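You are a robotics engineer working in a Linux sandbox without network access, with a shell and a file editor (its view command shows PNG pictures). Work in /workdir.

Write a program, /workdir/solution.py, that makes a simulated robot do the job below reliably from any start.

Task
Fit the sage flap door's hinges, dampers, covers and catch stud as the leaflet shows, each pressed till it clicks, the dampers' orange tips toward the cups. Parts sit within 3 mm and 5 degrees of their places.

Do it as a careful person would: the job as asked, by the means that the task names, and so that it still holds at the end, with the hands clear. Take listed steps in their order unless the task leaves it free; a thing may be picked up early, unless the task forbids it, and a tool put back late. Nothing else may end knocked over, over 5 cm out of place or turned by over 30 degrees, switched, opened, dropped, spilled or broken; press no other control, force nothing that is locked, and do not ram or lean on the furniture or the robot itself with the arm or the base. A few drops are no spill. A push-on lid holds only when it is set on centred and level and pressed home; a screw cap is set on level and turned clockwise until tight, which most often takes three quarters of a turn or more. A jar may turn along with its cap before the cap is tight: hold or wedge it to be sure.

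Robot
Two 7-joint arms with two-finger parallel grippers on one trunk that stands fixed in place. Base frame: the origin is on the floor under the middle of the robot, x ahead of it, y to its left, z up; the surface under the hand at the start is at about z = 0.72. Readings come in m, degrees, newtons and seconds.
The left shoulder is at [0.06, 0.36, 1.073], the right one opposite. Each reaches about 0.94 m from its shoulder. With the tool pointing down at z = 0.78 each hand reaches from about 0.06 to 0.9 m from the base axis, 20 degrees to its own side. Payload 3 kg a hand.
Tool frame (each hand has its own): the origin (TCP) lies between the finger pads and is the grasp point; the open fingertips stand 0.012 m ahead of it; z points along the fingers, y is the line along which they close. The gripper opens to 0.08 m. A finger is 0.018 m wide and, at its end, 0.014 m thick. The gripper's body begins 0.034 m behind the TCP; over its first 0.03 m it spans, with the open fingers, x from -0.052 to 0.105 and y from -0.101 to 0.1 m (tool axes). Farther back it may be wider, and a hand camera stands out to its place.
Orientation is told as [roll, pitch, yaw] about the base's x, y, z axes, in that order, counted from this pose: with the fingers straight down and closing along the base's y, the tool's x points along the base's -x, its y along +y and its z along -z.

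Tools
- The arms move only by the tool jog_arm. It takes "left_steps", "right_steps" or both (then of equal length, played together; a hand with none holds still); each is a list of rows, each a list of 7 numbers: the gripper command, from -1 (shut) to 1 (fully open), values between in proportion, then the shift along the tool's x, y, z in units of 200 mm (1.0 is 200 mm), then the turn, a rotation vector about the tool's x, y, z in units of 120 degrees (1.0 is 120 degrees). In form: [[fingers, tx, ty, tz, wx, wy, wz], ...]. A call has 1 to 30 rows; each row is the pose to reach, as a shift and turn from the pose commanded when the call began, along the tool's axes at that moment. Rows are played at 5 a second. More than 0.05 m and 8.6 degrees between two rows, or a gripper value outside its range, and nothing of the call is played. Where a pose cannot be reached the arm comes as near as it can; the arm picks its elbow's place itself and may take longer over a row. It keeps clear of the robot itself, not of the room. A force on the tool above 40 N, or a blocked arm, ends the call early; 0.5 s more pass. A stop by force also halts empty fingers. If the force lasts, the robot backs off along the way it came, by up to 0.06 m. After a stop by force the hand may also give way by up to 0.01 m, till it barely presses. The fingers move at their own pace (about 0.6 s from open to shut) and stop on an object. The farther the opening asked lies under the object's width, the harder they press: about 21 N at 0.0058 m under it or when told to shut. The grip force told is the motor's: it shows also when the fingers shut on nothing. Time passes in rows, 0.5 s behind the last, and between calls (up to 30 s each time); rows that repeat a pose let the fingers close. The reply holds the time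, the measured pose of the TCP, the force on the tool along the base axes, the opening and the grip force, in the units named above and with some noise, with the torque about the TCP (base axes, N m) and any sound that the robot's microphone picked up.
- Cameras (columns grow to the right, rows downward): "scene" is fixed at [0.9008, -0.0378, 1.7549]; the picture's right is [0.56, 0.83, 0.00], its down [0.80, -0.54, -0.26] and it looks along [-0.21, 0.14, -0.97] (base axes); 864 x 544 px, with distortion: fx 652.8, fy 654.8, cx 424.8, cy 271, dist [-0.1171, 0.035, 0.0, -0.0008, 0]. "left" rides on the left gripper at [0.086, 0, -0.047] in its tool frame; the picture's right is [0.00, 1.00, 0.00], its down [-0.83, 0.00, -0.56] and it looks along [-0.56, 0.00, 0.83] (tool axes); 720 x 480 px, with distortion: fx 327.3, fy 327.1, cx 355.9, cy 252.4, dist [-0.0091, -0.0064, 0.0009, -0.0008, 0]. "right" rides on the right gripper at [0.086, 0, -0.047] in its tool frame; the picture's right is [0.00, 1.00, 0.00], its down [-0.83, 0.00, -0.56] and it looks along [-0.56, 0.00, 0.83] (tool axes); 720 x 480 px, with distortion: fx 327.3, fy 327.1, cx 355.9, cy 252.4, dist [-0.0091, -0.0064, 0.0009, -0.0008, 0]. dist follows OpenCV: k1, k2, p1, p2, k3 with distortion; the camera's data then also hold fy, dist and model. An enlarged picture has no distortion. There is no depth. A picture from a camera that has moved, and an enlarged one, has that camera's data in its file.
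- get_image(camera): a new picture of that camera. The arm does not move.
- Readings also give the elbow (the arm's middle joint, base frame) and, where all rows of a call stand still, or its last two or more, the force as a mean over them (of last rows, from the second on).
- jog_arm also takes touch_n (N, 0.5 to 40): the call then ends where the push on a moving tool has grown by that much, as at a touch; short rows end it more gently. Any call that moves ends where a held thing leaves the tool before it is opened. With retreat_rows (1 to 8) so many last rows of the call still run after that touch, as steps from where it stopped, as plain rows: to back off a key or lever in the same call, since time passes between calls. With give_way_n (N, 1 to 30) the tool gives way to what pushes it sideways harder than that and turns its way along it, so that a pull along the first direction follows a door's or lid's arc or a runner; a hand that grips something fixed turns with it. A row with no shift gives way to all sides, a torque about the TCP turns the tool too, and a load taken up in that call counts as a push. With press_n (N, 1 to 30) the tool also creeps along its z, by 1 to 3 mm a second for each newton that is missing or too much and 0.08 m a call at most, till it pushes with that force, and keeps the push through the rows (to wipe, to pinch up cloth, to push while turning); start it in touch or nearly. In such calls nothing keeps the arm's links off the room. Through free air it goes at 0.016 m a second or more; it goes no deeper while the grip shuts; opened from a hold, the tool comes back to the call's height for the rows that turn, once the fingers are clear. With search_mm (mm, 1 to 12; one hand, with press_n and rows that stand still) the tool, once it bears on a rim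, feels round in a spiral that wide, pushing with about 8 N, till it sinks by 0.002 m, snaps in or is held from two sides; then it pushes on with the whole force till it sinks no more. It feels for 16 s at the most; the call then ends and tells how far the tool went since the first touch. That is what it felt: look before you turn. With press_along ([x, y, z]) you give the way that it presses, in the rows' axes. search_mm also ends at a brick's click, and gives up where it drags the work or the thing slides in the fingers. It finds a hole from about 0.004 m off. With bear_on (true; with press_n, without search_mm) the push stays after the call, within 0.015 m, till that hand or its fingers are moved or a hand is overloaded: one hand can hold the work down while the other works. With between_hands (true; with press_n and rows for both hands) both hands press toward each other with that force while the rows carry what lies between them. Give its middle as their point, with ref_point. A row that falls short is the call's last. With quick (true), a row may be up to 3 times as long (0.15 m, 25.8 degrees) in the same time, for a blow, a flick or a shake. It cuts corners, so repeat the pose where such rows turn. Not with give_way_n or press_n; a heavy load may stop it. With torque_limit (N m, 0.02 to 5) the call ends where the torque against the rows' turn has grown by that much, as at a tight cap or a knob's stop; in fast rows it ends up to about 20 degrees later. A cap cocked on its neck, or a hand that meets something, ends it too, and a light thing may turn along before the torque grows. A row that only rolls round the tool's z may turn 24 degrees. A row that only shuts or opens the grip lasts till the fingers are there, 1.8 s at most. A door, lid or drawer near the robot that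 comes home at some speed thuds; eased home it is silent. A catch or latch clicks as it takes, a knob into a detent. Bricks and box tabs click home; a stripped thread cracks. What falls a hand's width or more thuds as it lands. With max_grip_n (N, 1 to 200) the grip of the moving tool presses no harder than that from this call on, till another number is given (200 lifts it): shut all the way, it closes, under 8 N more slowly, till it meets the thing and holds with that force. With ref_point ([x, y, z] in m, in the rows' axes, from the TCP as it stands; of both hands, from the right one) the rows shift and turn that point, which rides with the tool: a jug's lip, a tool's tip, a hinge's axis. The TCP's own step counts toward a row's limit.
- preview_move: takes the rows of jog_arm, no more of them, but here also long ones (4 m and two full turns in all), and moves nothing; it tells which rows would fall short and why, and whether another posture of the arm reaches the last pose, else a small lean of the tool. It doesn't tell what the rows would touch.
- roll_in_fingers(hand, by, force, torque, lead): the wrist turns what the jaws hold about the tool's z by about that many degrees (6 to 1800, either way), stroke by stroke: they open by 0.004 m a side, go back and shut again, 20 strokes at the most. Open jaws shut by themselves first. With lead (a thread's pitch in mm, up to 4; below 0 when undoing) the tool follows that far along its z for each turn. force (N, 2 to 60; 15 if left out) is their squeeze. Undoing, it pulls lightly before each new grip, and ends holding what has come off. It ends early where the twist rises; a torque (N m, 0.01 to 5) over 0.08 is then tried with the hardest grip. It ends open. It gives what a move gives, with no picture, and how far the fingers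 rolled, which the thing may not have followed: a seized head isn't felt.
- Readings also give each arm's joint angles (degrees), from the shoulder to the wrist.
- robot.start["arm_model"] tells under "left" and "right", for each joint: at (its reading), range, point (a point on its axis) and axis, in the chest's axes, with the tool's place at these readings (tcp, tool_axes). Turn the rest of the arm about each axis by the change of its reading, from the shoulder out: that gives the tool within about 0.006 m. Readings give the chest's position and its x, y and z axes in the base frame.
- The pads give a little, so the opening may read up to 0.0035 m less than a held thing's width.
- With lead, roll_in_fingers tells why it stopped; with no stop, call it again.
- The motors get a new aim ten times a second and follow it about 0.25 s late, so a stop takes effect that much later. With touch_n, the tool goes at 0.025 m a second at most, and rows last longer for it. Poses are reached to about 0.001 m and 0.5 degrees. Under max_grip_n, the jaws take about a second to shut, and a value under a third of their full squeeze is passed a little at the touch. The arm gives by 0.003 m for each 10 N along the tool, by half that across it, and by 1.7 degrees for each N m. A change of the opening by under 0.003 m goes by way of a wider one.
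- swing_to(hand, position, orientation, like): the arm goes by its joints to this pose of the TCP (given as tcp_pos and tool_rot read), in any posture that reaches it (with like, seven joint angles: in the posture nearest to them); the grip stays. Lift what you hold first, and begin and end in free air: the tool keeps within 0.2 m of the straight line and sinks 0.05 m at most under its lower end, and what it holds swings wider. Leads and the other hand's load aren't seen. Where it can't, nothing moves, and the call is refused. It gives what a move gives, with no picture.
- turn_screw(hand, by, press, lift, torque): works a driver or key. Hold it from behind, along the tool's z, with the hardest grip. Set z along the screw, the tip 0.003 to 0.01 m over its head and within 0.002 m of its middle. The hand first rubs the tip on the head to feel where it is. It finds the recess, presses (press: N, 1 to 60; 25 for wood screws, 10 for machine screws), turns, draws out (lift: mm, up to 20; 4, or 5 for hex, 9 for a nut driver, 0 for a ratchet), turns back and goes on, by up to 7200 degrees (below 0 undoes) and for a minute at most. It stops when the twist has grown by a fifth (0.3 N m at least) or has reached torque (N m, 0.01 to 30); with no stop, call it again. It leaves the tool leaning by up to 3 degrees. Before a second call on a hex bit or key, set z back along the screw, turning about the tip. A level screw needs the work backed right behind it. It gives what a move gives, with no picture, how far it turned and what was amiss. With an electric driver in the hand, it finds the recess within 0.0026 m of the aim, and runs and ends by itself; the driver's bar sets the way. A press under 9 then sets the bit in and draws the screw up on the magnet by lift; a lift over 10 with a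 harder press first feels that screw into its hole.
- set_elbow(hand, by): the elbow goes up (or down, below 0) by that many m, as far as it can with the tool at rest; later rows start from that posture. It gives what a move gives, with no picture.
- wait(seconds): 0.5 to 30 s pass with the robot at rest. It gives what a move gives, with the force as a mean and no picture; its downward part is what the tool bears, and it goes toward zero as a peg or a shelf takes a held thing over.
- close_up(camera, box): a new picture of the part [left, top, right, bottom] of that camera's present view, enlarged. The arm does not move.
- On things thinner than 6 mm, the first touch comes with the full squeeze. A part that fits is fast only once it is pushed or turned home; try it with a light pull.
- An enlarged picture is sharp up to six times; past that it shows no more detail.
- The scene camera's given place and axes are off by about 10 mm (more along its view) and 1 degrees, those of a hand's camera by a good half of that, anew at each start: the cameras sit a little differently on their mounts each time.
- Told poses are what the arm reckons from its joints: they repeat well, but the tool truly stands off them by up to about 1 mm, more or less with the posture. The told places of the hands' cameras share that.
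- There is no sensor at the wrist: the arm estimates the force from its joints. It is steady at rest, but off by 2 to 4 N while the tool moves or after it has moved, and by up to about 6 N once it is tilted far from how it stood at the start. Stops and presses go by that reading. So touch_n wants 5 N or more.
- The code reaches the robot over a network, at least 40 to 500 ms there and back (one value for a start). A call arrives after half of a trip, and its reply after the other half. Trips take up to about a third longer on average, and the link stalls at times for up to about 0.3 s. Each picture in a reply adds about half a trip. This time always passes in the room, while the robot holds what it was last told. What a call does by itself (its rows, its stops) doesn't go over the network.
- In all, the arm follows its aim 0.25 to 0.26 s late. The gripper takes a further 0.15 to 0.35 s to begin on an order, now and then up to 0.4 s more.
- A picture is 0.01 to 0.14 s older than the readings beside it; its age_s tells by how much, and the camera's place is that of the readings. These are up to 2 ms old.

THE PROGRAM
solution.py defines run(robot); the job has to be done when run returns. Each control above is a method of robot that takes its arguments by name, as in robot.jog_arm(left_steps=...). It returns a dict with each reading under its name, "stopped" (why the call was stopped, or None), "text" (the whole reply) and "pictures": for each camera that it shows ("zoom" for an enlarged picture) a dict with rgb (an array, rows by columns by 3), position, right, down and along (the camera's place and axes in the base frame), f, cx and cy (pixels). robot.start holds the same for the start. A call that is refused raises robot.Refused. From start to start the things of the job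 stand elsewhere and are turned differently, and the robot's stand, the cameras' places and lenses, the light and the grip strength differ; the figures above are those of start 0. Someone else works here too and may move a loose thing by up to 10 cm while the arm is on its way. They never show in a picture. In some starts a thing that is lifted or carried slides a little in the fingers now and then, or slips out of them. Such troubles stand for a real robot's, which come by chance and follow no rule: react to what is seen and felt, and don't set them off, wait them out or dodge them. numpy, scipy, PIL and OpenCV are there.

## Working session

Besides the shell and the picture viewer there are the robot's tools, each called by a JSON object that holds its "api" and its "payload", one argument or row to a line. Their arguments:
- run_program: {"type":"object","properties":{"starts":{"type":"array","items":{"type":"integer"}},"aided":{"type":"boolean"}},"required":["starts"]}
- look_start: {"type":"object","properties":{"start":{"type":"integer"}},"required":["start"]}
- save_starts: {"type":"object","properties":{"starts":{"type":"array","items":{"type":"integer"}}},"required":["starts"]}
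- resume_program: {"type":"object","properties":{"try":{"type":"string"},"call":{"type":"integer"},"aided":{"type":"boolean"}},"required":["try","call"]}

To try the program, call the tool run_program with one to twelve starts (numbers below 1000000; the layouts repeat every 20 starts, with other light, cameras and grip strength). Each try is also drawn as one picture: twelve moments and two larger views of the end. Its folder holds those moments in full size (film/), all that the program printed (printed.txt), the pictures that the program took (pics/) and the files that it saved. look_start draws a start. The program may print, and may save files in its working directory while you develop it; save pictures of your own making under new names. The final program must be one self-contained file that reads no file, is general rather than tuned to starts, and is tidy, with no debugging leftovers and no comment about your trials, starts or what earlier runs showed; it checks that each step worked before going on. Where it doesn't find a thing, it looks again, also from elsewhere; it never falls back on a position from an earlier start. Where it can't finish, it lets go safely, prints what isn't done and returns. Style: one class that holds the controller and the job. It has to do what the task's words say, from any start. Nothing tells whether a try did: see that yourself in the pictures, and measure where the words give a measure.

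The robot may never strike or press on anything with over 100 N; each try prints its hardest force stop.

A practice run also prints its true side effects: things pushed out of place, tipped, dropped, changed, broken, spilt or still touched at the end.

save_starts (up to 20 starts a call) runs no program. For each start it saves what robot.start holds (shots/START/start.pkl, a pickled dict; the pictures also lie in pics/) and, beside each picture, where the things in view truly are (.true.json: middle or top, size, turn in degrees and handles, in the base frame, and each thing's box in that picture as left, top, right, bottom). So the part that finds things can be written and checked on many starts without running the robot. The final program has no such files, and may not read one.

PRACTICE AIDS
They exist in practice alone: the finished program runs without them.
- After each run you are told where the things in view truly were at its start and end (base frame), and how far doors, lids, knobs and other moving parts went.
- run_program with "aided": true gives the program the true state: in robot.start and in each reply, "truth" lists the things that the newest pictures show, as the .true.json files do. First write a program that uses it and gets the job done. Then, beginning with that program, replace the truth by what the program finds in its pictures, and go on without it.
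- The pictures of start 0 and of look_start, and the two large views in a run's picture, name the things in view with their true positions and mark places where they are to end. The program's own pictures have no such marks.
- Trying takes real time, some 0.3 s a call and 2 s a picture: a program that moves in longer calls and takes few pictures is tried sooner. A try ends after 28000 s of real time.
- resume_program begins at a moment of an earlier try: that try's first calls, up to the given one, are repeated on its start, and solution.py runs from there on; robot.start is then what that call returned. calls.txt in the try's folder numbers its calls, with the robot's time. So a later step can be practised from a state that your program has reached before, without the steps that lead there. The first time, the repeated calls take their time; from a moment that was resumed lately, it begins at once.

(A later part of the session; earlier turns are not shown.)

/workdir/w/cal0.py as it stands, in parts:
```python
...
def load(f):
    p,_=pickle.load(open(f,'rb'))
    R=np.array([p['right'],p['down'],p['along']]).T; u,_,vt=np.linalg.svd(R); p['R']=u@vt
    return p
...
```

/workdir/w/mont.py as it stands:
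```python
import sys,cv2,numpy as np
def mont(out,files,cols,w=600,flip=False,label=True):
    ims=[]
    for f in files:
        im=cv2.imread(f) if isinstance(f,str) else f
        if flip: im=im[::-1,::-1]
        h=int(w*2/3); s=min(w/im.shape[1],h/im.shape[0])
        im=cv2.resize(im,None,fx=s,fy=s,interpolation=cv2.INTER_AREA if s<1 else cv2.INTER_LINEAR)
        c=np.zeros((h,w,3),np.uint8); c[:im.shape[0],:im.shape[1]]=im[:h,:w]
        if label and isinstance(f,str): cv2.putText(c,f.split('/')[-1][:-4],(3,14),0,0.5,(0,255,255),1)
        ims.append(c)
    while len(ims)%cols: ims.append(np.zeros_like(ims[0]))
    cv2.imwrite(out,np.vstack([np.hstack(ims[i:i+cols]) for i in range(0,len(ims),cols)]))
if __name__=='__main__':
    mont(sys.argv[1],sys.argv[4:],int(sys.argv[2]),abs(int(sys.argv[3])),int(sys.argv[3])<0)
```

```bash
cd /workdir; cat src/b_kit.py; cat w/core0.py; cat w/dev.py; cat solution.py | tail -60
```

```text
# ---------------------------------------------------------------- the kit
# The door's origin is the middle of its top face, with the cup holes toward +y. A hinge's origin
# is the middle of its cup, level with the door's face, with its arm along +y. A clip's origin is
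# the middle of the face that rests on the hinge's arm, the stud's is the middle under its head.

BENCH_Z = 0.72
CUPS = [np.array([side * 115.0, 68.5, 0]) for side in (-1, 1)]
STUD_HOLE = np.array([0, -62.0, 0])
ARM_TOP = 23.3


def add_hinge_holes(shape, cup):
    shape.hole(cup, 17.5)
    for side in (-1, 1):
        shape.hole(cup + [side * 22.75, -9.5, 0], 4.15, sides=16)


def door_shape():
    shape = Shape(1.5)
    for cup in CUPS:
        add_hinge_holes(shape, cup)
    shape.hole(STUD_HOLE, 4.15, sides=16)
    shape.spacing = 4.0
    corners = np.array([(-180, -90, 0), (180, -90, 0), (180, 90, 0), (-180, 90, 0)], float)
    for k in range(4):
        shape.edge(corners[k - 1], corners[k], UP, np.cross(corners[k] - corners[k - 1], UP),
                   crease=False)
    shape.samples[:, 14] = 0
    return shape.box((-180, 180), (-90, 90), (-19, 0), edges=False)


def hinge_shape():
    shape = Shape().box((-8.9, 8.9), (5, 78.2), (10.3, ARM_TOP), fillet=0.8)
    for y in (7.4, 38.3, 75.1):
        shape.prism([(y - 1.1, ARM_TOP), (y + 1.1, ARM_TOP), (y + 0.45, 26.7), (y - 0.45, 26.7)],
                    (-9, 9), axis=0, creases=False)
    for side in (-1, 1):
        shape.box((side * 15, side * 30.8), (-17.4, -1), (0, 1.4), fillet=0.3)
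        shape.lathe((side * 22.75, -9.5, 0), [(-10, 2.5), (-8, 3.8), (0, 3.8)], sides=12,
                    creases=False)
    shape.lathe((0, 0, 0), [(-11.5, 15.8), (-9.5, 17.3), (1.3, 17.3)], creases=False)
    shape.box((-7, 7), (0, 12), (8, 20.5), edges=False)
    return shape.hole(np.array([0, 0, 1.3]), 15.4)


def clip_shape(length, height, legs, fillet):
    shape = Shape(1.0).box((-12.15, 12.15), (-length / 2, length / 2), (0, height),
                           fillet=fillet, creases=False)
    for side in (-1, 1):
        section = [(9.3, 0), (12.15, 0), (12.15, -legs), (10.8, -legs), (9.3, 2.3 - legs)]
        shape.prism([(side * x, z) for x, z in section], (-length / 2, length / 2), axis=1,
                    creases=False)
    return shape


def damper_shape():
    shape = clip_shape(27, 14.3, 8.7, 2.1)
    shape.lathe((0, 0, 9.2), [(-21.5, 2.8), (-13.5, 2.8)], axis=1, sides=12, creases=False)
    return shape.lathe((0, 0, 9.2), [(-25.6, 3), (-24.6, 4), (-22.5, 4), (-21.5, 3)], axis=1,
                       sides=12, creases=False)


def stud_shape():
    shape = Shape(1.0).lathe((0, 0, 0), [(0, 8), (1, 9), (10, 9), (11, 8)], creases=False)
    return shape.lathe((0, 0, 0), [(-9, 2.2), (-6, 3.8), (0, 3.8)], sides=16, creases=False)


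def finger_shape(opening):
    """Both fingers in the tool's frame."""
    shape, inner = Shape(), opening / MM / 2
    for side in (-1, 1):
        shape.box((-9.5, 9.5), (side * (inner - 0.6), side * (inner + 15)), (-10, 12.5), edges=False)
        shape.box((-11, 11), (side * inner, side * (inner + 27)), (-34, -8), edges=False)
    return shape


DOOR = door_shape()
SHAPES = {"hinge": hinge_shape(), "damper": damper_shape(),
          "cover": clip_shape(33, 4, 10.85, 1.4), "stud": stud_shape()}

from scipy.optimize import least_squares
import pickle
DOWN = np.diag([-1.0, 1.0, -1.0, 1.0])
CAMERA = np.array([[0,-0.8269,-0.5623,0.086],[1,0,0,0],[0,-0.5623,0.8269,-0.047],[0,0,0,1.]])
def tool(p,yaw,pitch=0): return pose(p,0,pitch,yaw)@DOWN
class T:
    def __init__(s,robot):
        s.r=robot; s.last=robot.start; s.g={'left':1.,'right':1.}; s.n=0
        s.corr={'left':twist([-0.914e-3,1.4e-3,-6.711e-3,*np.radians([0.129,0.431,0.006])]),'right':twist([-1.86e-3,0.703e-3,12.283e-3,*np.radians([0.31,0.111,0.001])])}
        s.lens={h:robot.start['pictures'][h] for h in s.g} if 'left' in robot.start.get('pictures',{}) else {h:dict(f=327.3,cx=355.9,cy=252.4) for h in s.g}
    def at(s,h): return pose(s.last[h+'_tcp_pos'],*s.last[h+'_tool_rot'])@DOWN
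    def move(s,h,goal,w=None,step=0.04,ang=7.5,hold=1,say=None,**kw):
        if w is not None: s.g[h]=w/0.04-1
        while True:
            d=untwist(inverse(s.at(h))@goal)
            n=int(max(1,np.ceil(np.linalg.norm(d[:3])/step),np.ceil(np.degrees(np.linalg.norm(d[3:]))/ang)))
            rows=[[s.g[h],*map(float,d[:3]*k/n/0.2),*map(float,np.degrees(d[3:])*k/n/120)] for k in range(1,n+1)]
            rows+=[rows[-1]]*hold
            s.last=s.r.jog_arm(**{h+'_steps':rows[:30]},**kw)
            if len(rows)<=30 or s.last['stopped']: break
        l=s.last; extra=[x for x in l['text'].split('\n') if not x.startswith(('left','right','chest','time_s'))]
        if say or extra: print(say,'t%.1f'%l['time_s'],l[h+'_tcp_pos'],l[h+'_tool_rot'],'F',l.get(h+'_mean force',l[h+'_contact_force']),'w',l[h+'_width'],l[h+'_grasp_force'],[x[:150] for x in extra])
        return l
    def zoom(s,h,pts,name=None,margin=0.008):
        cam=s.at(h)@CAMERA@s.corr[h]; loc=apply(inverse(cam),pts); L=s.lens[h]
        u=L['f']*loc[:,:2]/loc[:,2:]+[L['cx'],L['cy']]; m=margin*L['f']/loc[:,2].mean()
        lo=np.maximum(u.min(0)-m,0); hi=np.minimum(u.max(0)+m,[720,480])
        r=s.r.close_up(camera=h,box=[int(x) for x in (*lo,*hi)]); p=r['pictures']['zoom']
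        v=View(p,s.corr[h],[(finger_shape(s.last[h+'_width']),s.at(h))])
        if name: pickle.dump((p,dict(tool=s.at(h),w=s.last[h+'_width'])),open(name+'.pkl','wb'))
        return v
def show(name,v,items):
    im=(255*(v.rgb[:,:,::-1]/255.)**0.7).astype(np.uint8).copy()
    for sh,X in items:
        for p in v.edges(sh,X)[2]: cv2.circle(im,(int(p[0]*16),int(p[1]*16)),16,(0,255,0),-1,cv2.LINE_AA,4)
    cv2.imwrite(name+'.png',im[::-1,::-1])
def fmt(X): return str(np.round(X[:3,3]*1e3,2))+str(np.round(Rotation.from_matrix(X[:3,:3]).as_euler('xyz',degrees=True),2))
def pts(sh,X): return apply(X,np.vstack(sh.corners))
def reach(b,h,goal,**kw):
    for k in range(3):
        b.move(h,goal,**kw)
        d,a=gap(b.at(h),goal)
        if d<0.0012 and a<0.8: break
def gpitch(z,y,flip,lean): return pose([0,y,z])@pose(roll=lean)@tool([0,0,0],90+180*flip)
def doit(b,h,kind,X,seatfn,base,B,G,hover,name):
    S=SHAPES[kind]
    reach(b,h,shifted(X@G,[0,0,0.06]),w=0.045)
    v=b.zoom(h,pts(S,X),name+'a',0.012)
    X=fit(S,X,[v],spread(4,4,1,1,1,4 if kind!='stud' else .01)); print(kind,fmt(X),agreement(S,X,[v])); show(name+'a',v,[(S,X)])
    b.move(h,shifted(X@G,[0,0,0.02]),step=0.015)
    b.move(h,X@G,step=0.008,say='down')
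    b.move(h,b.at(h),w=0,hold=4,say='grip')
    b.move(h,shifted(b.at(h),[0,0,0.07]),step=0.01,say='lift')
    seat=B@seatfn
    b.move(h,shifted(seat@G,[0,0,0.05]))
    b.move(h,shifted(seat@G,[0,0,hover+0.006]),step=0.01,hold=2)
    G2=G
    for k in range(2):
        X=b.at(h)@inverse(G2)
        v=b.zoom(h,np.vstack([pts(S,X),apply(seat,grid(0.03,0.01)),pts(base,B) if base is not DOOR else pts(S,X)]),name+'h%d'%k)
        X=fit(S,X,[v],spread(1,3,3,3,1,1)); print('inhand',fmt(inverse(b.at(h)@inverse(G))@X),agreement(S,X,[v]))
        show(name+'i%d'%k,v,[(S,X)])
        v.cover.append((S,X))
        if base is not DOOR: v.cover.append((DOOR,B@pose(-CUPS[0]*MM)))
        d2=fit(base,B,[v],spread(2,2,1,.5,.5,.5)); print('base',fmt(inverse(B)@d2),agreement(base,d2,[v]))
        show(name+'h%d'%k,v,[(base,d2)])
        G2=inverse(X)@b.at(h); seat=d2@seatfn
        if kind=='stud': G2=pose(yaw=-yaw_of(G2@inverse(G)))@G2
        b.move(h,shifted(seat@G2,[0,0,hover]),step=0.01,hold=2,say='hover')
    print('seat z',(seat@G2)[:3,3])
    b.move(h,shifted(seat@G2,[0,0,-0.002]),step=0.003,touch_n=6,say='touch')
    for f in (6,10,14,18,22,26,30):
        if 'heard' in b.last['text']: break
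        r=b.move(h,b.at(h),hold=5,press_n=f,press_along=list(map(float,-b.at(h)[2,:3])),say='press%d'%f)
    b.move(h,b.at(h),w=0.04,hold=3,say='open')
    reach(b,h,shifted(b.at(h),[0,0,0.05]),step=0.01,say='lift')
    v=b.zoom(h,pts(S,seat),name+'s',0.02); X=fit(S,seat,[v],spread(1,3,3,3,1,1)); print('seated',fmt(inverse(seat)@X)); show(name+'s',v,[(S,X)])
    return d2
import sys,pickle,glob,json
sys.path.insert(0,'/workdir/w')
import numpy as np,cv2
for _f in sorted(glob.glob('/workdir/src/[a-c]_*.py')): exec(compile(open(_f).read(),_f,'exec'))
from mont import mont
np.set_printoptions(precision=2,suppress=True,linewidth=170)
def draw(v,items,k=1):
    im=np.ascontiguousarray(v.rgb[:,:,::-1])
    im=(255*(im/255.)**0.7).astype(np.uint8)
    for sh,T in items:
        _,_,px,n=v.edges(sh,T)
        for p in px: cv2.circle(im,(int(p[0]*16),int(p[1]*16)),16*k,(0,255,0),-1,cv2.LINE_AA,4)
    return im
        lo=np.maximum(u.min(0)-m,0); hi=np.minimum(u.max(0)+m,[720,480])
        r=s.r.close_up(camera=h,box=[int(x) for x in (*lo,*hi)]); p=r['pictures']['zoom']
        v=View(p,s.corr[h],[(finger_shape(s.last[h+'_width']),s.at(h))])
        if name: pickle.dump((p,dict(tool=s.at(h),w=s.last[h+'_width'])),open(name+'.pkl','wb'))
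        return v
def show(name,v,items):
    im=(255*(v.rgb[:,:,::-1]/255.)**0.7).astype(np.uint8).copy()
    for sh,X in items:
        for p in v.edges(sh,X)[2]: cv2.circle(im,(int(p[0]*16),int(p[1]*16)),16,(0,255,0),-1,cv2.LINE_AA,4)
    cv2.imwrite(name+'.png',im[::-1,::-1])
def fmt(X): return str(np.round(X[:3,3]*1e3,2))+str(np.round(Rotation.from_matrix(X[:3,:3]).as_euler('xyz',degrees=True),2))
def pts(sh,X): return apply(X,np.vstack(sh.corners))
def reach(b,h,goal,**kw):
    for k in range(3):
        b.move(h,goal,**kw)
        d,a=gap(b.at(h),goal)
        if d<0.0012 and a<0.8: break
def gpitch(z,y,flip,lean): return pose([0,y,z])@pose(roll=lean)@tool([0,0,0],90+180*flip)
def doit(b,h,kind,X,seatfn,base,B,G,hover,name):
    S=SHAPES[kind]
    reach(b,h,shifted(X@G,[0,0,0.06]),w=0.045)
    v=b.zoom(h,pts(S,X),name+'a',0.012)
    X=fit(S,X,[v],spread(4,4,1,1,1,4 if kind!='stud' else .01)); print(kind,fmt(X),agreement(S,X,[v])); show(name+'a',v,[(S,X)])
    b.move(h,shifted(X@G,[0,0,0.02]),step=0.015)
    b.move(h,X@G,step=0.008,say='down')
    b.move(h,b.at(h),w=0,hold=4,say='grip')
    b.move(h,shifted(b.at(h),[0,0,0.07]),step=0.01,say='lift')
    seat=B@seatfn
    b.move(h,shifted(seat@G,[0,0,0.05]))
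    b.move(h,shifted(seat@G,[0,0,hover+0.006]),step=0.01,hold=2)
    G2=G
    for k in range(2):
        X=b.at(h)@inverse(G2)
        v=b.zoom(h,np.vstack([pts(S,X),apply(seat,grid(0.03,0.01)),pts(base,B) if base is not DOOR else pts(S,X)]),name+'h%d'%k)
        X=fit(S,X,[v],spread(1,3,3,3,1,1)); print('inhand',fmt(inverse(b.at(h)@inverse(G))@X),agreement(S,X,[v]))
        show(name+'i%d'%k,v,[(S,X)])
        v.cover.append((S,X))
        if base is not DOOR: v.cover.append((DOOR,B@pose(-CUPS[0]*MM)))
        d2=fit(base,B,[v],spread(2,2,1,.5,.5,.5)); print('base',fmt(inverse(B)@d2),agreement(base,d2,[v]))
        show(name+'h%d'%k,v,[(base,d2)])
        G2=inverse(X)@b.at(h); seat=d2@seatfn
        if kind=='stud': G2=pose(yaw=-yaw_of(G2@inverse(G)))@G2
        b.move(h,shifted(seat@G2,[0,0,hover]),step=0.01,hold=2,say='hover')
    print('seat z',(seat@G2)[:3,3])
    b.move(h,shifted(seat@G2,[0,0,-0.002]),step=0.003,touch_n=6,say='touch')
    for f in (6,10,14,18,22,26,30):
        if 'heard' in b.last['text']: break
        r=b.move(h,b.at(h),hold=5,press_n=f,press_along=list(map(float,-b.at(h)[2,:3])),say='press%d'%f)
    b.move(h,b.at(h),w=0.04,hold=3,say='open')
    reach(b,h,shifted(b.at(h),[0,0,0.05]),step=0.01,say='lift')
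    v=b.zoom(h,pts(S,seat),name+'s',0.02); X=fit(S,seat,[v],spread(1,3,3,3,1,1)); print('seated',fmt(inverse(seat)@X)); show(name+'s',v,[(S,X)])
    return d2
def run(robot):
    b=T(robot); out={}
    b.move('left',tool([0.25,0.72,1.05],45)); b.move('right',tool([0.25,-0.72,1.05],-45),hold=2)
    r=robot.get_image(camera='scene'); out['truth']=r['truth']; out['raw']=r['pictures']['scene']
    out['full']=robot.close_up(camera='scene',box=[0,0,864,544])['pictures']['zoom']
    out['tiles']=[robot.close_up(camera='scene',box=[i*288,j*181,i*288+288,j*181+182])['pictures']['zoom'] for i in range(3) for j in range(3)]
    out['parked']=[b.last[h+'_joint angles'] for h in('left','right')]
    pickle.dump(out,open('scene.pkl','wb'))
```

{"api": "run_program", "payload": {
  "starts": [12,13,14,15,16,17,18,19],
  "aided": true
}}

```text
start 12: the program ran to its end; ended at 12 s after 13 calls; force stops 0; side effects: none; picture: runs/011_start12/film.png
truly, at the start (base frame, m): sage flap door middle [0.636, 0.069, 0.731], turned 135.0 degrees; press-in hinge middle [0.358, 0.223, 0.746], turned -45.0 degrees; soft-close damper middle [0.339, 0.104, 0.731], turned 127.0 degrees; arm cover middle [0.538, -0.022, 0.727], turned -28.0 degrees; press-in hinge middle [0.45, 0.315, 0.746], turned -45.0 degrees; soft-close damper middle [0.407, 0.088, 0.731], turned -1.0 degrees; arm cover middle [0.448, 0.036, 0.727], turned 29.0 degrees; catch stud middle [0.45, 0.207, 0.732], turned -157.0 degrees; flap door leaflet middle [0.853, 0.275, 0.794], turned -53.0 degrees
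truly, at the end (base frame, m): sage flap door middle [0.636, 0.069, 0.731], turned 135.0 degrees; press-in hinge middle [0.358, 0.223, 0.746], turned -45.0 degrees; soft-close damper middle [0.339, 0.104, 0.731], turned 127.0 degrees; arm cover middle [0.538, -0.022, 0.727], turned -28.0 degrees; press-in hinge middle [0.45, 0.315, 0.746], turned -45.0 degrees; soft-close damper middle [0.407, 0.088, 0.731], turned -1.0 degrees; arm cover middle [0.448, 0.036, 0.727], turned 29.0 degrees; catch stud middle [0.45, 0.207, 0.732], turned -157.0 degrees

start 13: the program ran to its end; ended at 14 s after 13 calls; force stops 0; side effects: none; picture: runs/011_start13/film.png
truly, at the start (base frame, m): sage flap door middle [0.653, 0.121, 0.731], turned -43.0 degrees; press-in hinge middle [0.393, 0.259, 0.746], turned -45.0 degrees; soft-close damper middle [0.4, 0.162, 0.731], turned -56.0 degrees; arm cover middle [0.54, 0.02, 0.727], turned -174.0 degrees; press-in hinge middle [0.509, 0.407, 0.738], turned 107.0 degrees; soft-close damper middle [0.636, -0.096, 0.731], turned -117.0 degrees; arm cover middle [0.688, -0.153, 0.727], turned 140.0 degrees; catch stud middle [0.425, 0.104, 0.73], turned 14.0 degrees; flap door leaflet middle [0.89, 0.345, 0.794], turned -53.0 degrees; surge cartridge middle [0.94, -0.113, 0.732], turned -45.0 degrees
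truly, at the end (base frame, m): sage flap door middle [0.653, 0.121, 0.731], turned -43.0 degrees; press-in hinge middle [0.393, 0.259, 0.746], turned -45.0 degrees; soft-close damper middle [0.4, 0.162, 0.731], turned -56.0 degrees; arm cover middle [0.54, 0.02, 0.727], turned -174.0 degrees; press-in hinge middle [0.509, 0.407, 0.738], turned 107.0 degrees; soft-close damper middle [0.636, -0.096, 0.731], turned -117.0 degrees; arm cover middle [0.688, -0.153, 0.727], turned 140.0 degrees; catch stud middle [0.425, 0.104, 0.73], turned 14.0 degrees

start 14: the program ran to its end; ended at 15 s after 13 calls; force stops 0; side effects: none; picture: runs/011_start14/film.png
truly, at the start (base frame, m): sage flap door middle [0.616, 0.04, 0.731], turned -44.0 degrees; press-in hinge middle [0.358, 0.153, 0.746], turned -45.0 degrees; soft-close damper middle [0.367, 0.251, 0.731], turned 136.0 degrees; arm cover middle [0.56, -0.17, 0.727], turned -162.0 degrees; press-in hinge middle [0.45, 0.244, 0.746], turned -45.0 degrees; soft-close damper middle [0.616, -0.202, 0.731], turned 89.0 degrees; arm cover middle [0.496, -0.036, 0.729], turned -37.0 degrees; catch stud middle [0.534, -0.112, 0.73], turned 131.0 degrees; surge cartridge middle [0.905, -0.219, 0.732], turned -45.0 degrees
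truly, at the end (base frame, m): sage flap door middle [0.616, 0.04, 0.731], turned -44.0 degrees; press-in hinge middle [0.358, 0.153, 0.746], turned -45.0 degrees; soft-close damper middle [0.367, 0.251, 0.731], turned 136.0 degrees; arm cover middle [0.56, -0.17, 0.727], turned -162.0 degrees; press-in hinge middle [0.45, 0.244, 0.746], turned -45.0 degrees; soft-close damper middle [0.616, -0.202, 0.731], turned 89.0 degrees; arm cover middle [0.496, -0.036, 0.729], turned -37.0 degrees; catch stud middle [0.534, -0.112, 0.73], turned 131.0 degrees

start 15: the program ran to its end; ended at 10 s after 13 calls; force stops 0; side effects: none; picture: runs/011_start15/film.png
truly, at the start (base frame, m): sage flap door middle [0.613, -0.042, 0.731], turned -51.0 degrees; press-in hinge middle [0.393, 0.117, 0.746], turned -45.0 degrees; soft-close damper middle [0.489, -0.167, 0.731], turned -151.0 degrees; arm cover middle [0.553, -0.195, 0.727], turned 149.0 degrees; press-in hinge middle [0.485, 0.209, 0.746], turned -45.0 degrees; soft-close damper middle [0.414, -0.052, 0.731], turned -123.0 degrees; arm cover middle [0.571, -0.249, 0.727], turned 29.0 degrees; catch stud middle [0.28, 0.06, 0.73], turned -75.0 degrees; flap door leaflet middle [0.852, 0.174, 0.794], turned -44.0 degrees
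truly, at the end (base frame, m): sage flap door middle [0.613, -0.042, 0.731], turned -51.0 degrees; press-in hinge middle [0.393, 0.117, 0.746], turned -45.0 degrees; soft-close damper middle [0.489, -0.167, 0.731], turned -151.0 degrees; arm cover middle [0.553, -0.195, 0.727], turned 149.0 degrees; press-in hinge middle [0.485, 0.209, 0.746], turned -45.0 degrees; soft-close damper middle [0.414, -0.052, 0.731], turned -123.0 degrees; arm cover middle [0.571, -0.249, 0.727], turned 29.0 degrees; catch stud middle [0.28, 0.06, 0.73], turned -75.0 degrees

start 16: the program ran to its end; ended at 10 s after 13 calls; force stops 0; side effects: none; picture: runs/011_start16/film.png
truly, at the start (base frame, m): sage flap door middle [0.696, -0.051, 0.731], turned -51.0 degrees; press-in hinge middle [0.325, 0.059, 0.733], turned -17.0 degrees; soft-close damper middle [0.566, -0.138, 0.731], turned -159.0 degrees; arm cover middle [0.463, -0.036, 0.727], turned 161.0 degrees; press-in hinge middle [0.52, 0.174, 0.746], turned -45.0 degrees; soft-close damper middle [0.473, -0.097, 0.731], turned -32.0 degrees; arm cover middle [0.778, -0.295, 0.727], turned 115.0 degrees; catch stud middle [0.603, -0.225, 0.73], turned -57.0 degrees
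truly, at the end (base frame, m): sage flap door middle [0.696, -0.051, 0.731], turned -51.0 degrees; press-in hinge middle [0.325, 0.059, 0.733], turned -17.0 degrees; soft-close damper middle [0.566, -0.138, 0.731], turned -159.0 degrees; arm cover middle [0.463, -0.036, 0.727], turned 161.0 degrees; press-in hinge middle [0.52, 0.174, 0.746], turned -45.0 degrees; soft-close damper middle [0.473, -0.097, 0.731], turned -32.0 degrees; arm cover middle [0.778, -0.295, 0.727], turned 115.0 degrees; catch stud middle [0.603, -0.225, 0.73], turned -57.0 degrees

start 17: the program ran to its end; ended at 9 s after 13 calls; force stops 0; side effects: none; picture: runs/011_start17/film.png
truly, at the start (base frame, m): sage flap door middle [0.498, -0.154, 0.731], turned 90.0 degrees; press-in hinge middle [0.411, 0.155, 0.746], turned -90.0 degrees; soft-close damper middle [0.299, 0.032, 0.731], turned -98.0 degrees; arm cover middle [0.362, 0.076, 0.727], turned 172.0 degrees; press-in hinge middle [0.268, 0.12, 0.733], turned 170.0 degrees; soft-close damper middle [0.358, -0.079, 0.731], turned 3.0 degrees; arm cover middle [0.274, -0.11, 0.727], turned 14.0 degrees; catch stud middle [0.313, 0.21, 0.73], turned 140.0 degrees; surge cartridge middle [0.535, -0.495, 0.732], turned -90.0 degrees; yellow socket breaker middle [0.664, -0.505, 0.761], turned -90.0 degrees; green earth bar middle [0.523, -0.58, 0.731], turned -90.0 degrees; green light breaker middle [0.664, -0.555, 0.761], turned -90.0 degrees
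truly, at the end (base frame, m): sage flap door middle [0.498, -0.154, 0.731], turned 90.0 degrees; press-in hinge middle [0.411, 0.155, 0.746], turned -90.0 degrees; soft-close damper middle [0.299, 0.032, 0.731], turned -98.0 degrees; arm cover middle [0.362, 0.076, 0.727], turned 172.0 degrees; press-in hinge middle [0.268, 0.12, 0.733], turned 170.0 degrees; soft-close damper middle [0.358, -0.079, 0.731], turned 3.0 degrees; arm cover middle [0.274, -0.11, 0.727], turned 14.0 degrees; catch stud middle [0.313, 0.21, 0.73], turned 140.0 degrees; blue neutral bar middle [0.523, -0.68, 0.731], turned -90.0 degrees; green earth bar middle [0.523, -0.58, 0.731], turned -90.0 degrees

start 18: the program ran to its end; ended at 9 s after 13 calls; force stops 0; side effects: none; picture: runs/011_start18/film.png
truly, at the start (base frame, m): sage flap door middle [0.727, 0.064, 0.731], turned -45.0 degrees; press-in hinge middle [0.464, 0.188, 0.746], turned -45.0 degrees; soft-close damper middle [0.56, -0.06, 0.731], turned 43.0 degrees; arm cover middle [0.5, 0.024, 0.727], turned 46.0 degrees; press-in hinge middle [0.556, 0.28, 0.746], turned -45.0 degrees; soft-close damper middle [0.42, 0.056, 0.731], turned 82.0 degrees; arm cover middle [0.816, -0.181, 0.727], turned -22.0 degrees; catch stud middle [0.623, 0.262, 0.732], turned -60.0 degrees
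truly, at the end (base frame, m): sage flap door middle [0.727, 0.064, 0.731], turned -45.0 degrees; press-in hinge middle [0.464, 0.188, 0.746], turned -45.0 degrees; soft-close damper middle [0.56, -0.06, 0.731], turned 43.0 degrees; arm cover middle [0.5, 0.024, 0.727], turned 46.0 degrees; press-in hinge middle [0.556, 0.28, 0.746], turned -45.0 degrees; soft-close damper middle [0.42, 0.056, 0.731], turned 82.0 degrees; arm cover middle [0.816, -0.181, 0.727], turned -22.0 degrees; catch stud middle [0.623, 0.262, 0.732], turned -60.0 degrees

start 19: the program ran to its end; ended at 14 s after 13 calls; force stops 0; side effects: none; picture: runs/011_start19/film.png
truly, at the start (base frame, m): sage flap door middle [0.631, 0.012, 0.731], turned -48.0 degrees; press-in hinge middle [0.358, 0.153, 0.746], turned -45.0 degrees; soft-close damper middle [0.494, -0.133, 0.731], turned -129.0 degrees; arm cover middle [0.512, -0.067, 0.727], turned -70.0 degrees; press-in hinge middle [0.45, 0.244, 0.746], turned -45.0 degrees; soft-close damper middle [0.374, -0.015, 0.731], turned -109.0 degrees; arm cover middle [0.582, -0.21, 0.727], turned 142.0 degrees; catch stud middle [0.458, -0.024, 0.73], turned -151.0 degrees; surge cartridge middle [0.905, -0.219, 0.732], turned -45.0 degrees
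truly, at the end (base frame, m): sage flap door middle [0.631, 0.012, 0.731], turned -48.0 degrees; press-in hinge middle [0.358, 0.153, 0.746], turned -45.0 degrees; soft-close damper middle [0.494, -0.133, 0.731], turned -129.0 degrees; arm cover middle [0.512, -0.067, 0.727], turned -70.0 degrees; press-in hinge middle [0.45, 0.244, 0.746], turned -45.0 degrees; soft-close damper middle [0.374, -0.015, 0.731], turned -109.0 degrees; arm cover middle [0.582, -0.21, 0.727], turned 142.0 degrees; catch stud middle [0.458, -0.024, 0.73], turned -151.0 degrees
```

```bash
cd /workdir; mkdir -p data; for i in $(seq 0 11); do cp runs/010_start$i/scene.pkl data/scene$i.pkl; done; for i in $(seq 12 19); do cp runs/011_start$i/scene.pkl data/scene$i.pkl; done
cat > w/v1.py <<'E'
from dev import *
ims=[]
for i in range(20):
    d=pickle.load(open(f'data/scene{i}.pkl','rb'))
    if i==0:
        print({k:(v.shape if hasattr(v,'shape') else v) for k,v in d['full'].items()})
        print({k:(v.shape if hasattr(v,'shape') else v) for k,v in d['tiles'][4].items()})
        print({k:(v.shape if hasattr(v,'shape') else v) for k,v in d['raw'].items()})
        print(d['parked'])
    im=d['full']['rgb'][:,:,::-1].copy(); cv2.putText(im,str(i),(10,40),0,1.3,(0,0,255),3)
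    ims.append(cv2.resize(im,(640,403),interpolation=cv2.INTER_AREA))
for k in range(2):
    rows=[np.hstack(ims[k*10+3*r:k*10+3*r+3]) for r in range(3)]
    cv2.imwrite(f'w/m{k}.png',np.vstack(rows))
cv2.imwrite('w/m2.png',np.hstack([ims[9],ims[19]]))
E
python3 w/v1.py
```

```text
{'position': (3,), 'right': (3,), 'down': (3,), 'along': (3,), 'f': 610.4, 'cx': 423.2, 'cy': 270.9, 'age_s': 0.087, 'rgb': (544, 864, 3)}
{'position': (3,), 'right': (3,), 'down': (3,), 'along': (3,), 'f': 1939.8, 'cx': 409.9, 'cy': 268.9, 'age_s': 0.088, 'rgb': (544, 864, 3)}
{'position': (3,), 'right': (3,), 'down': (3,), 'along': (3,), 'f': 652.8, 'cx': 424.8, 'cy': 271.0, 'fy': 654.8, 'dist': (5,), 'model': 'radial', 'age_s': 0.093, 'rgb': (544, 864, 3)}
[[-25.5, -28.1, -34.8, 145.3, -18.1, 59.8, -2.7], [-30.5, -26.9, -30.2, 145.7, -15.6, 58.9, -4.8]]
```

View /workdir/w/m0.png

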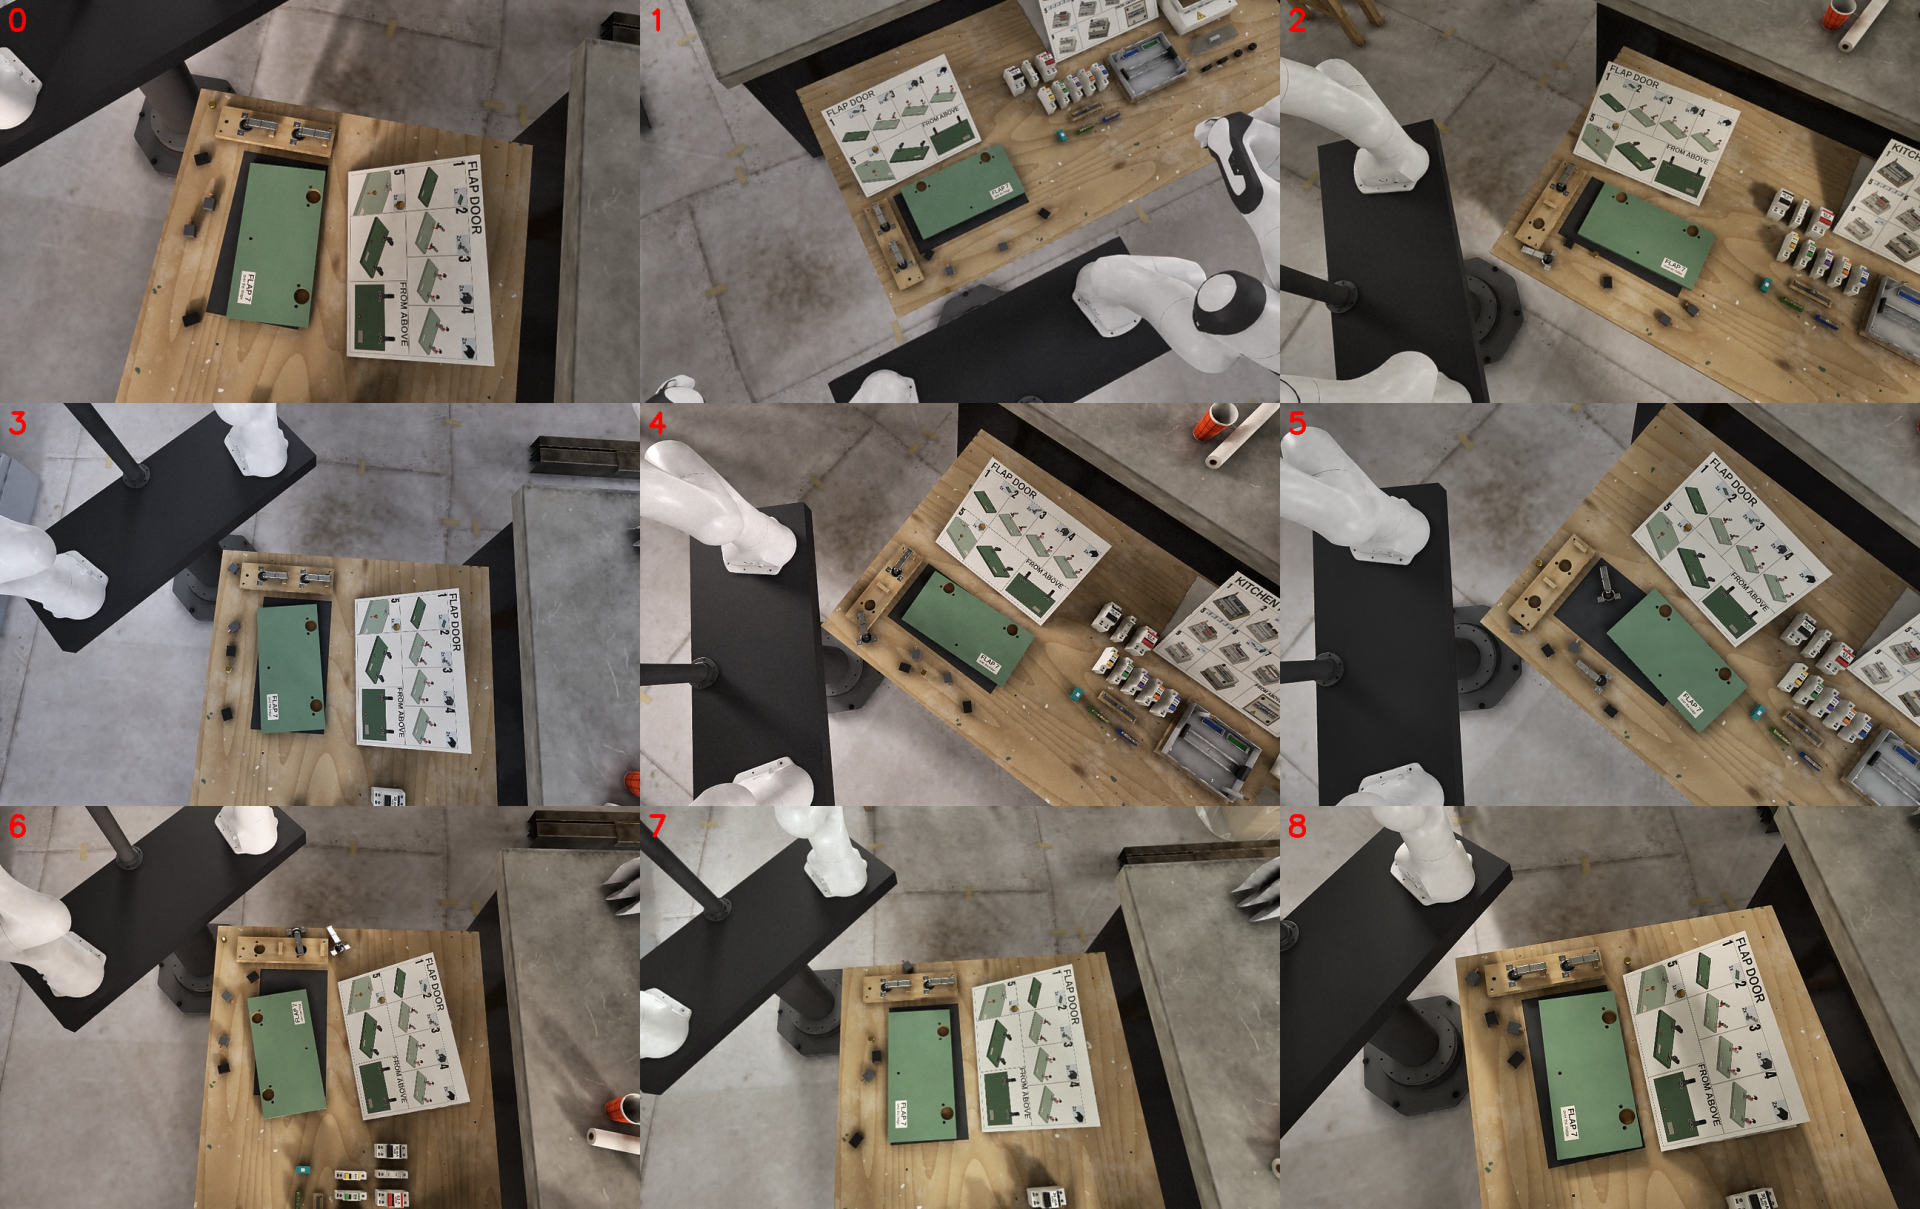

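View /workdir/w/m1.png

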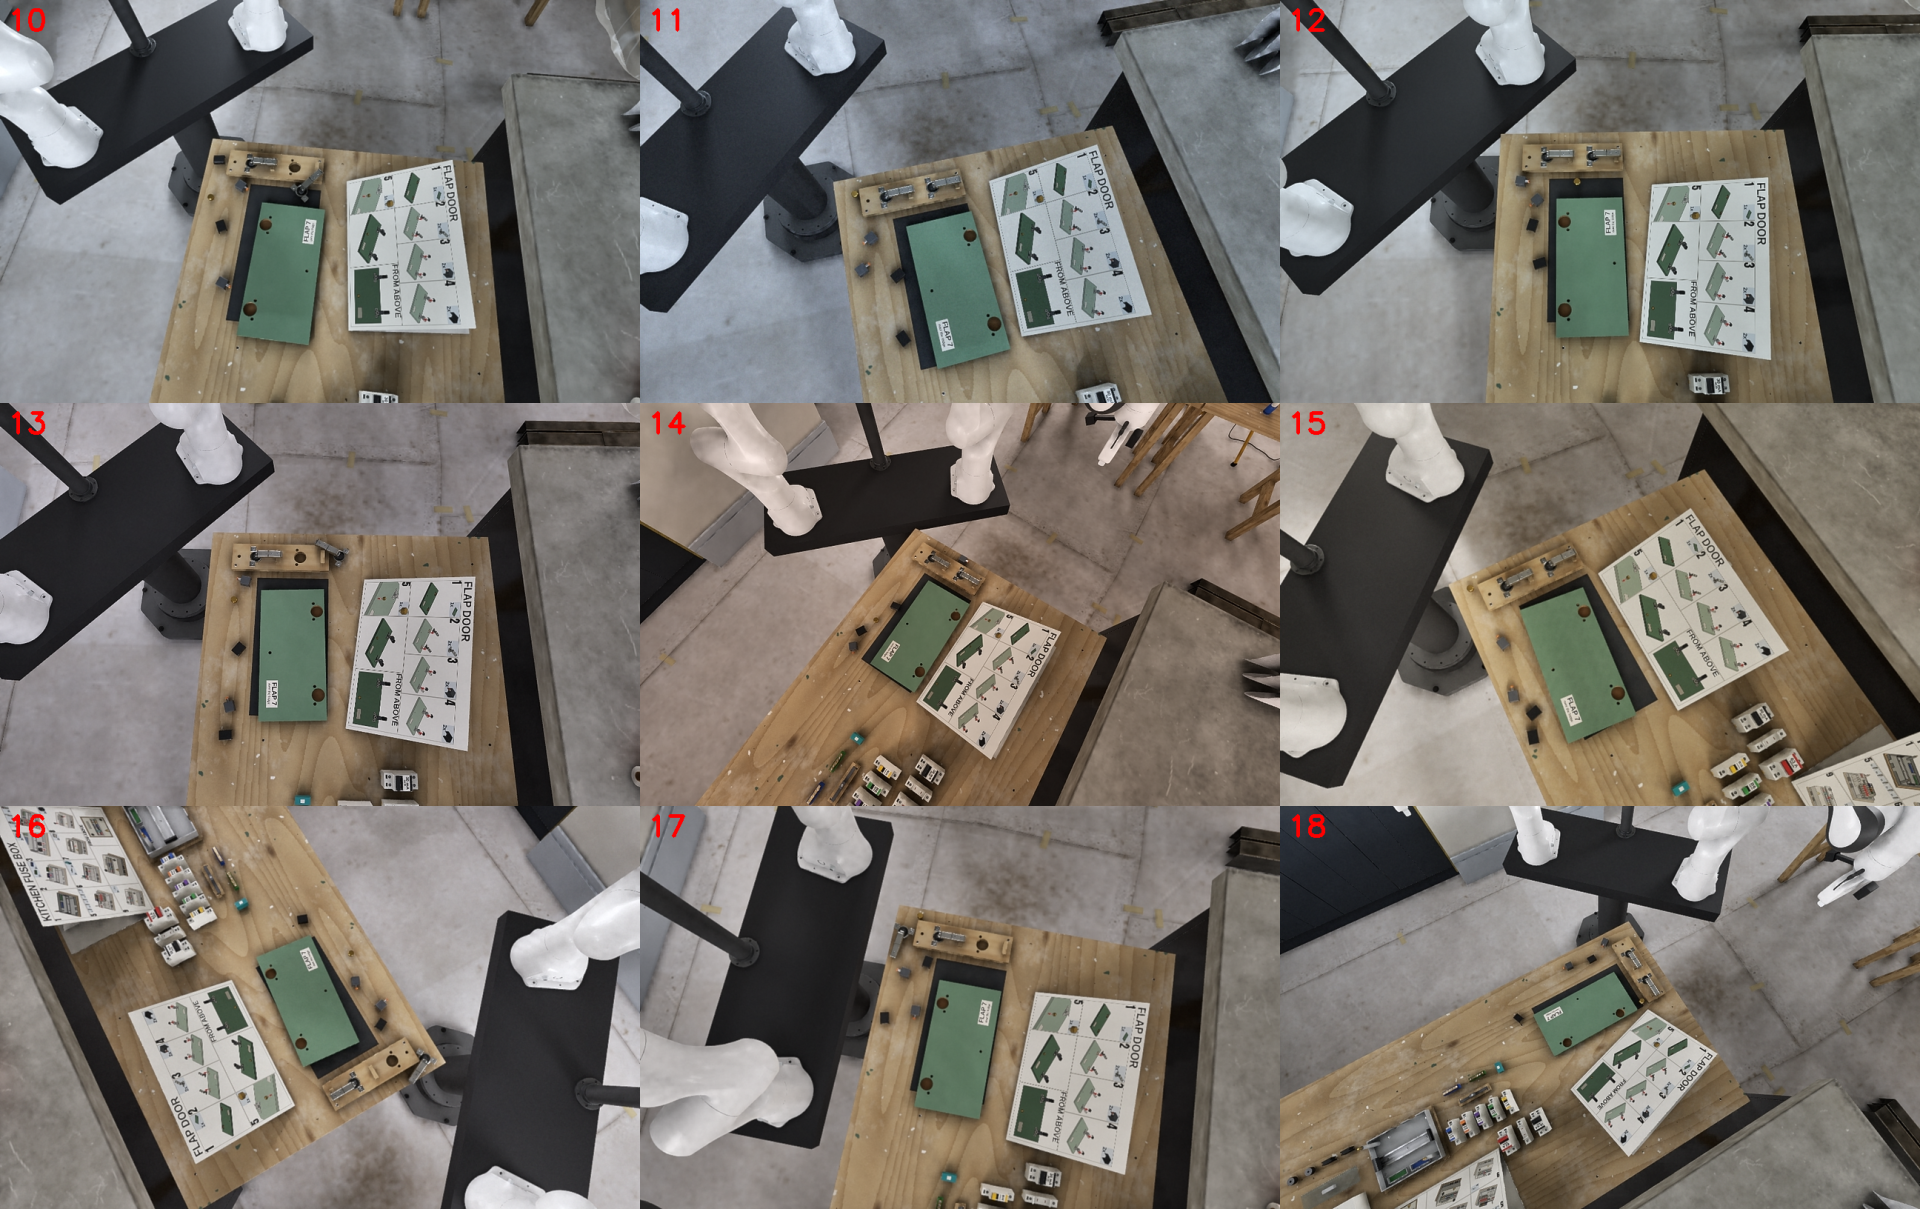

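```bash
cd /workdir; cat w/reach.py; python3 w/reach.py
```

```text
import json,numpy as np
S={'L':np.array([0.06,0.36]),'R':np.array([0.06,-0.36])}
for i in range(20):
    t=json.load(open(f'shots/{i}/pics/000_scene.true.json'))['things']
    d=t[0]; a=np.radians(d['yaw']); ex=np.array([np.cos(a),np.sin(a)]); ey=np.array([-ex[1],ex[0]]); c=np.array(d['centre'][:2])
    o=[]
    for s in(-1,1):
        o.append(' '.join('%s %.3f/%.3f'%(k,np.linalg.norm(c+s*.115*ex+.085*ey-v),np.linalg.norm(c+s*.115*ex+.124*ey-v)) for k,v in S.items()))
    st=c-0.062*ey
    loc=[(x['name'].split()[-1][:2],int(1e3*(np.array(x['centre'][:2])-c)@ex),int(1e3*(np.array(x['centre'][:2])-c)@ey)) for x in t[1:8]]
    print(i,d['yaw'],' | '.join(o),'| stud %.3f'%min(np.linalg.norm(st-v) for v in S.values()),'parts max %.2f'%max(min(np.linalg.norm(np.array(x['centre'][:2])-v) for v in S.values()) for x in t[1:8]), ' '.join('%s(%d,%d)'%l for l in loc if abs(l[1])<260 and abs(l[2])<200))
0 -41.0 L 0.671/0.687 R 0.807/0.846 | L 0.889/0.901 R 0.880/0.915 | stud 0.698 parts max 0.71 da(-76,-171) co(191,-167)
1 -91.0 L 0.648/0.681 R 0.645/0.678 | L 0.797/0.824 R 0.548/0.586 | stud 0.459 parts max 0.52 co(205,-175) co(-183,-140)
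2 -43.0 L 0.675/0.689 R 0.758/0.797 | L 0.896/0.907 R 0.835/0.869 | stud 0.652 parts max 0.70 hi(-251,-198) da(151,-197) co(-38,-176) da(198,-137) co(-188,-122) st(-106,-122)
3 -37.0 L 0.586/0.596 R 0.716/0.754 | L 0.812/0.819 R 0.793/0.828 | stud 0.610 parts max 0.57 co(-57,-172) hi(-256,93) da(-126,-165) co(121,-187) st(-5,-178)
4 -42.0 L 0.569/0.584 R 0.744/0.783 | L 0.787/0.798 R 0.793/0.830 | stud 0.618 parts max 0.55 hi(-258,-172) da(-87,-147) da(36,-160) co(125,-193) st(-35,-182)
5 -53.0 L 0.766/0.787 R 0.839/0.878 | L 0.969/0.986 R 0.890/0.927 | stud 0.715 parts max 0.58 hi(-124,-193) da(-212,-175)
6 146.0 L 0.862/0.867 R 0.674/0.646 | L 0.634/0.641 R 0.546/0.511 | stud 0.729 parts max 0.53 da(193,146) co(249,64) da(57,178) co(-17,185)
7 -46.0 L 0.640/0.660 R 0.825/0.863 | L 0.846/0.862 R 0.865/0.902 | stud 0.690 parts max 0.65 co(-52,-125) da(6,-150) co(169,-175) st(-103,-140)
8 -48.0 L 0.577/0.603 R 0.861/0.900 | L 0.767/0.787 R 0.866/0.905 | stud 0.599 parts max 0.52 hi(-256,-109) da(-120,-148) co(-48,-156) st(-257,137)
9 -100.0 L 0.719/0.754 R 0.650/0.682 | L 0.846/0.876 R 0.544/0.581 | stud 0.464 parts max 0.56 hi(-251,-120) da(-1,-198) co(-68,-194) st(62,-153)
10 134.0 L 0.930/0.927 R 0.724/0.692 | L 0.702/0.698 R 0.625/0.587 | stud 0.801 parts max 0.64 da(225,154) hi(255,-37) da(-57,148) co(99,192)
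11 -44.0 L 0.728/0.744 R 0.822/0.860 | L 0.944/0.956 R 0.898/0.933 | stud 0.716 parts max 0.68 da(-170,-193) co(-59,-138) co(93,-155)
12 135.0 L 0.737/0.732 R 0.663/0.626 | L 0.512/0.504 R 0.626/0.587 | stud 0.667 parts max 0.59 da(234,185) co(4,133) da(175,148) co(109,156) st(229,33)
13 -43.0 L 0.575/0.598 R 0.841/0.880 | L 0.778/0.795 R 0.870/0.907 | stud 0.620 parts max 0.66 da(-212,-142) co(-13,-150) da(135,-170) co(212,-176) st(-155,-167)
14 -44.0 L 0.562/0.579 R 0.759/0.798 | L 0.776/0.789 R 0.795/0.832 | stud 0.624 parts max 0.58 co(105,-189) da(168,-174) co(-33,-138) st(46,-166)
15 -51.0 L 0.605/0.623 R 0.715/0.754 | L 0.818/0.832 R 0.747/0.784 | stud 0.577 parts max 0.52 da(19,-175) co(81,-142) da(-117,-160) co(134,-162)
16 -51.0 L 0.684/0.704 R 0.775/0.814 | L 0.894/0.909 R 0.821/0.858 | stud 0.647 parts max 0.72 da(-14,-155) co(-158,-171) co(241,-89) st(76,-181)
17 90.0 L 0.721/0.703 R 0.365/0.327 | L 0.533/0.508 R 0.477/0.449 | stud 0.541 parts max 0.41 da(186,199) co(229,136) da(74,140)
18 -45.0 L 0.664/0.685 R 0.858/0.897 | L 0.868/0.885 R 0.903/0.940 | stud 0.710 parts max 0.78 co(-132,-188) co(236,-110) st(-213,66)
19 -48.0 L 0.594/0.613 R 0.758/0.797 | L 0.805/0.819 R 0.790/0.827 | stud 0.620 parts max 0.54 da(16,-198) co(-20,-141) co(132,-184) st(-89,-152)
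```

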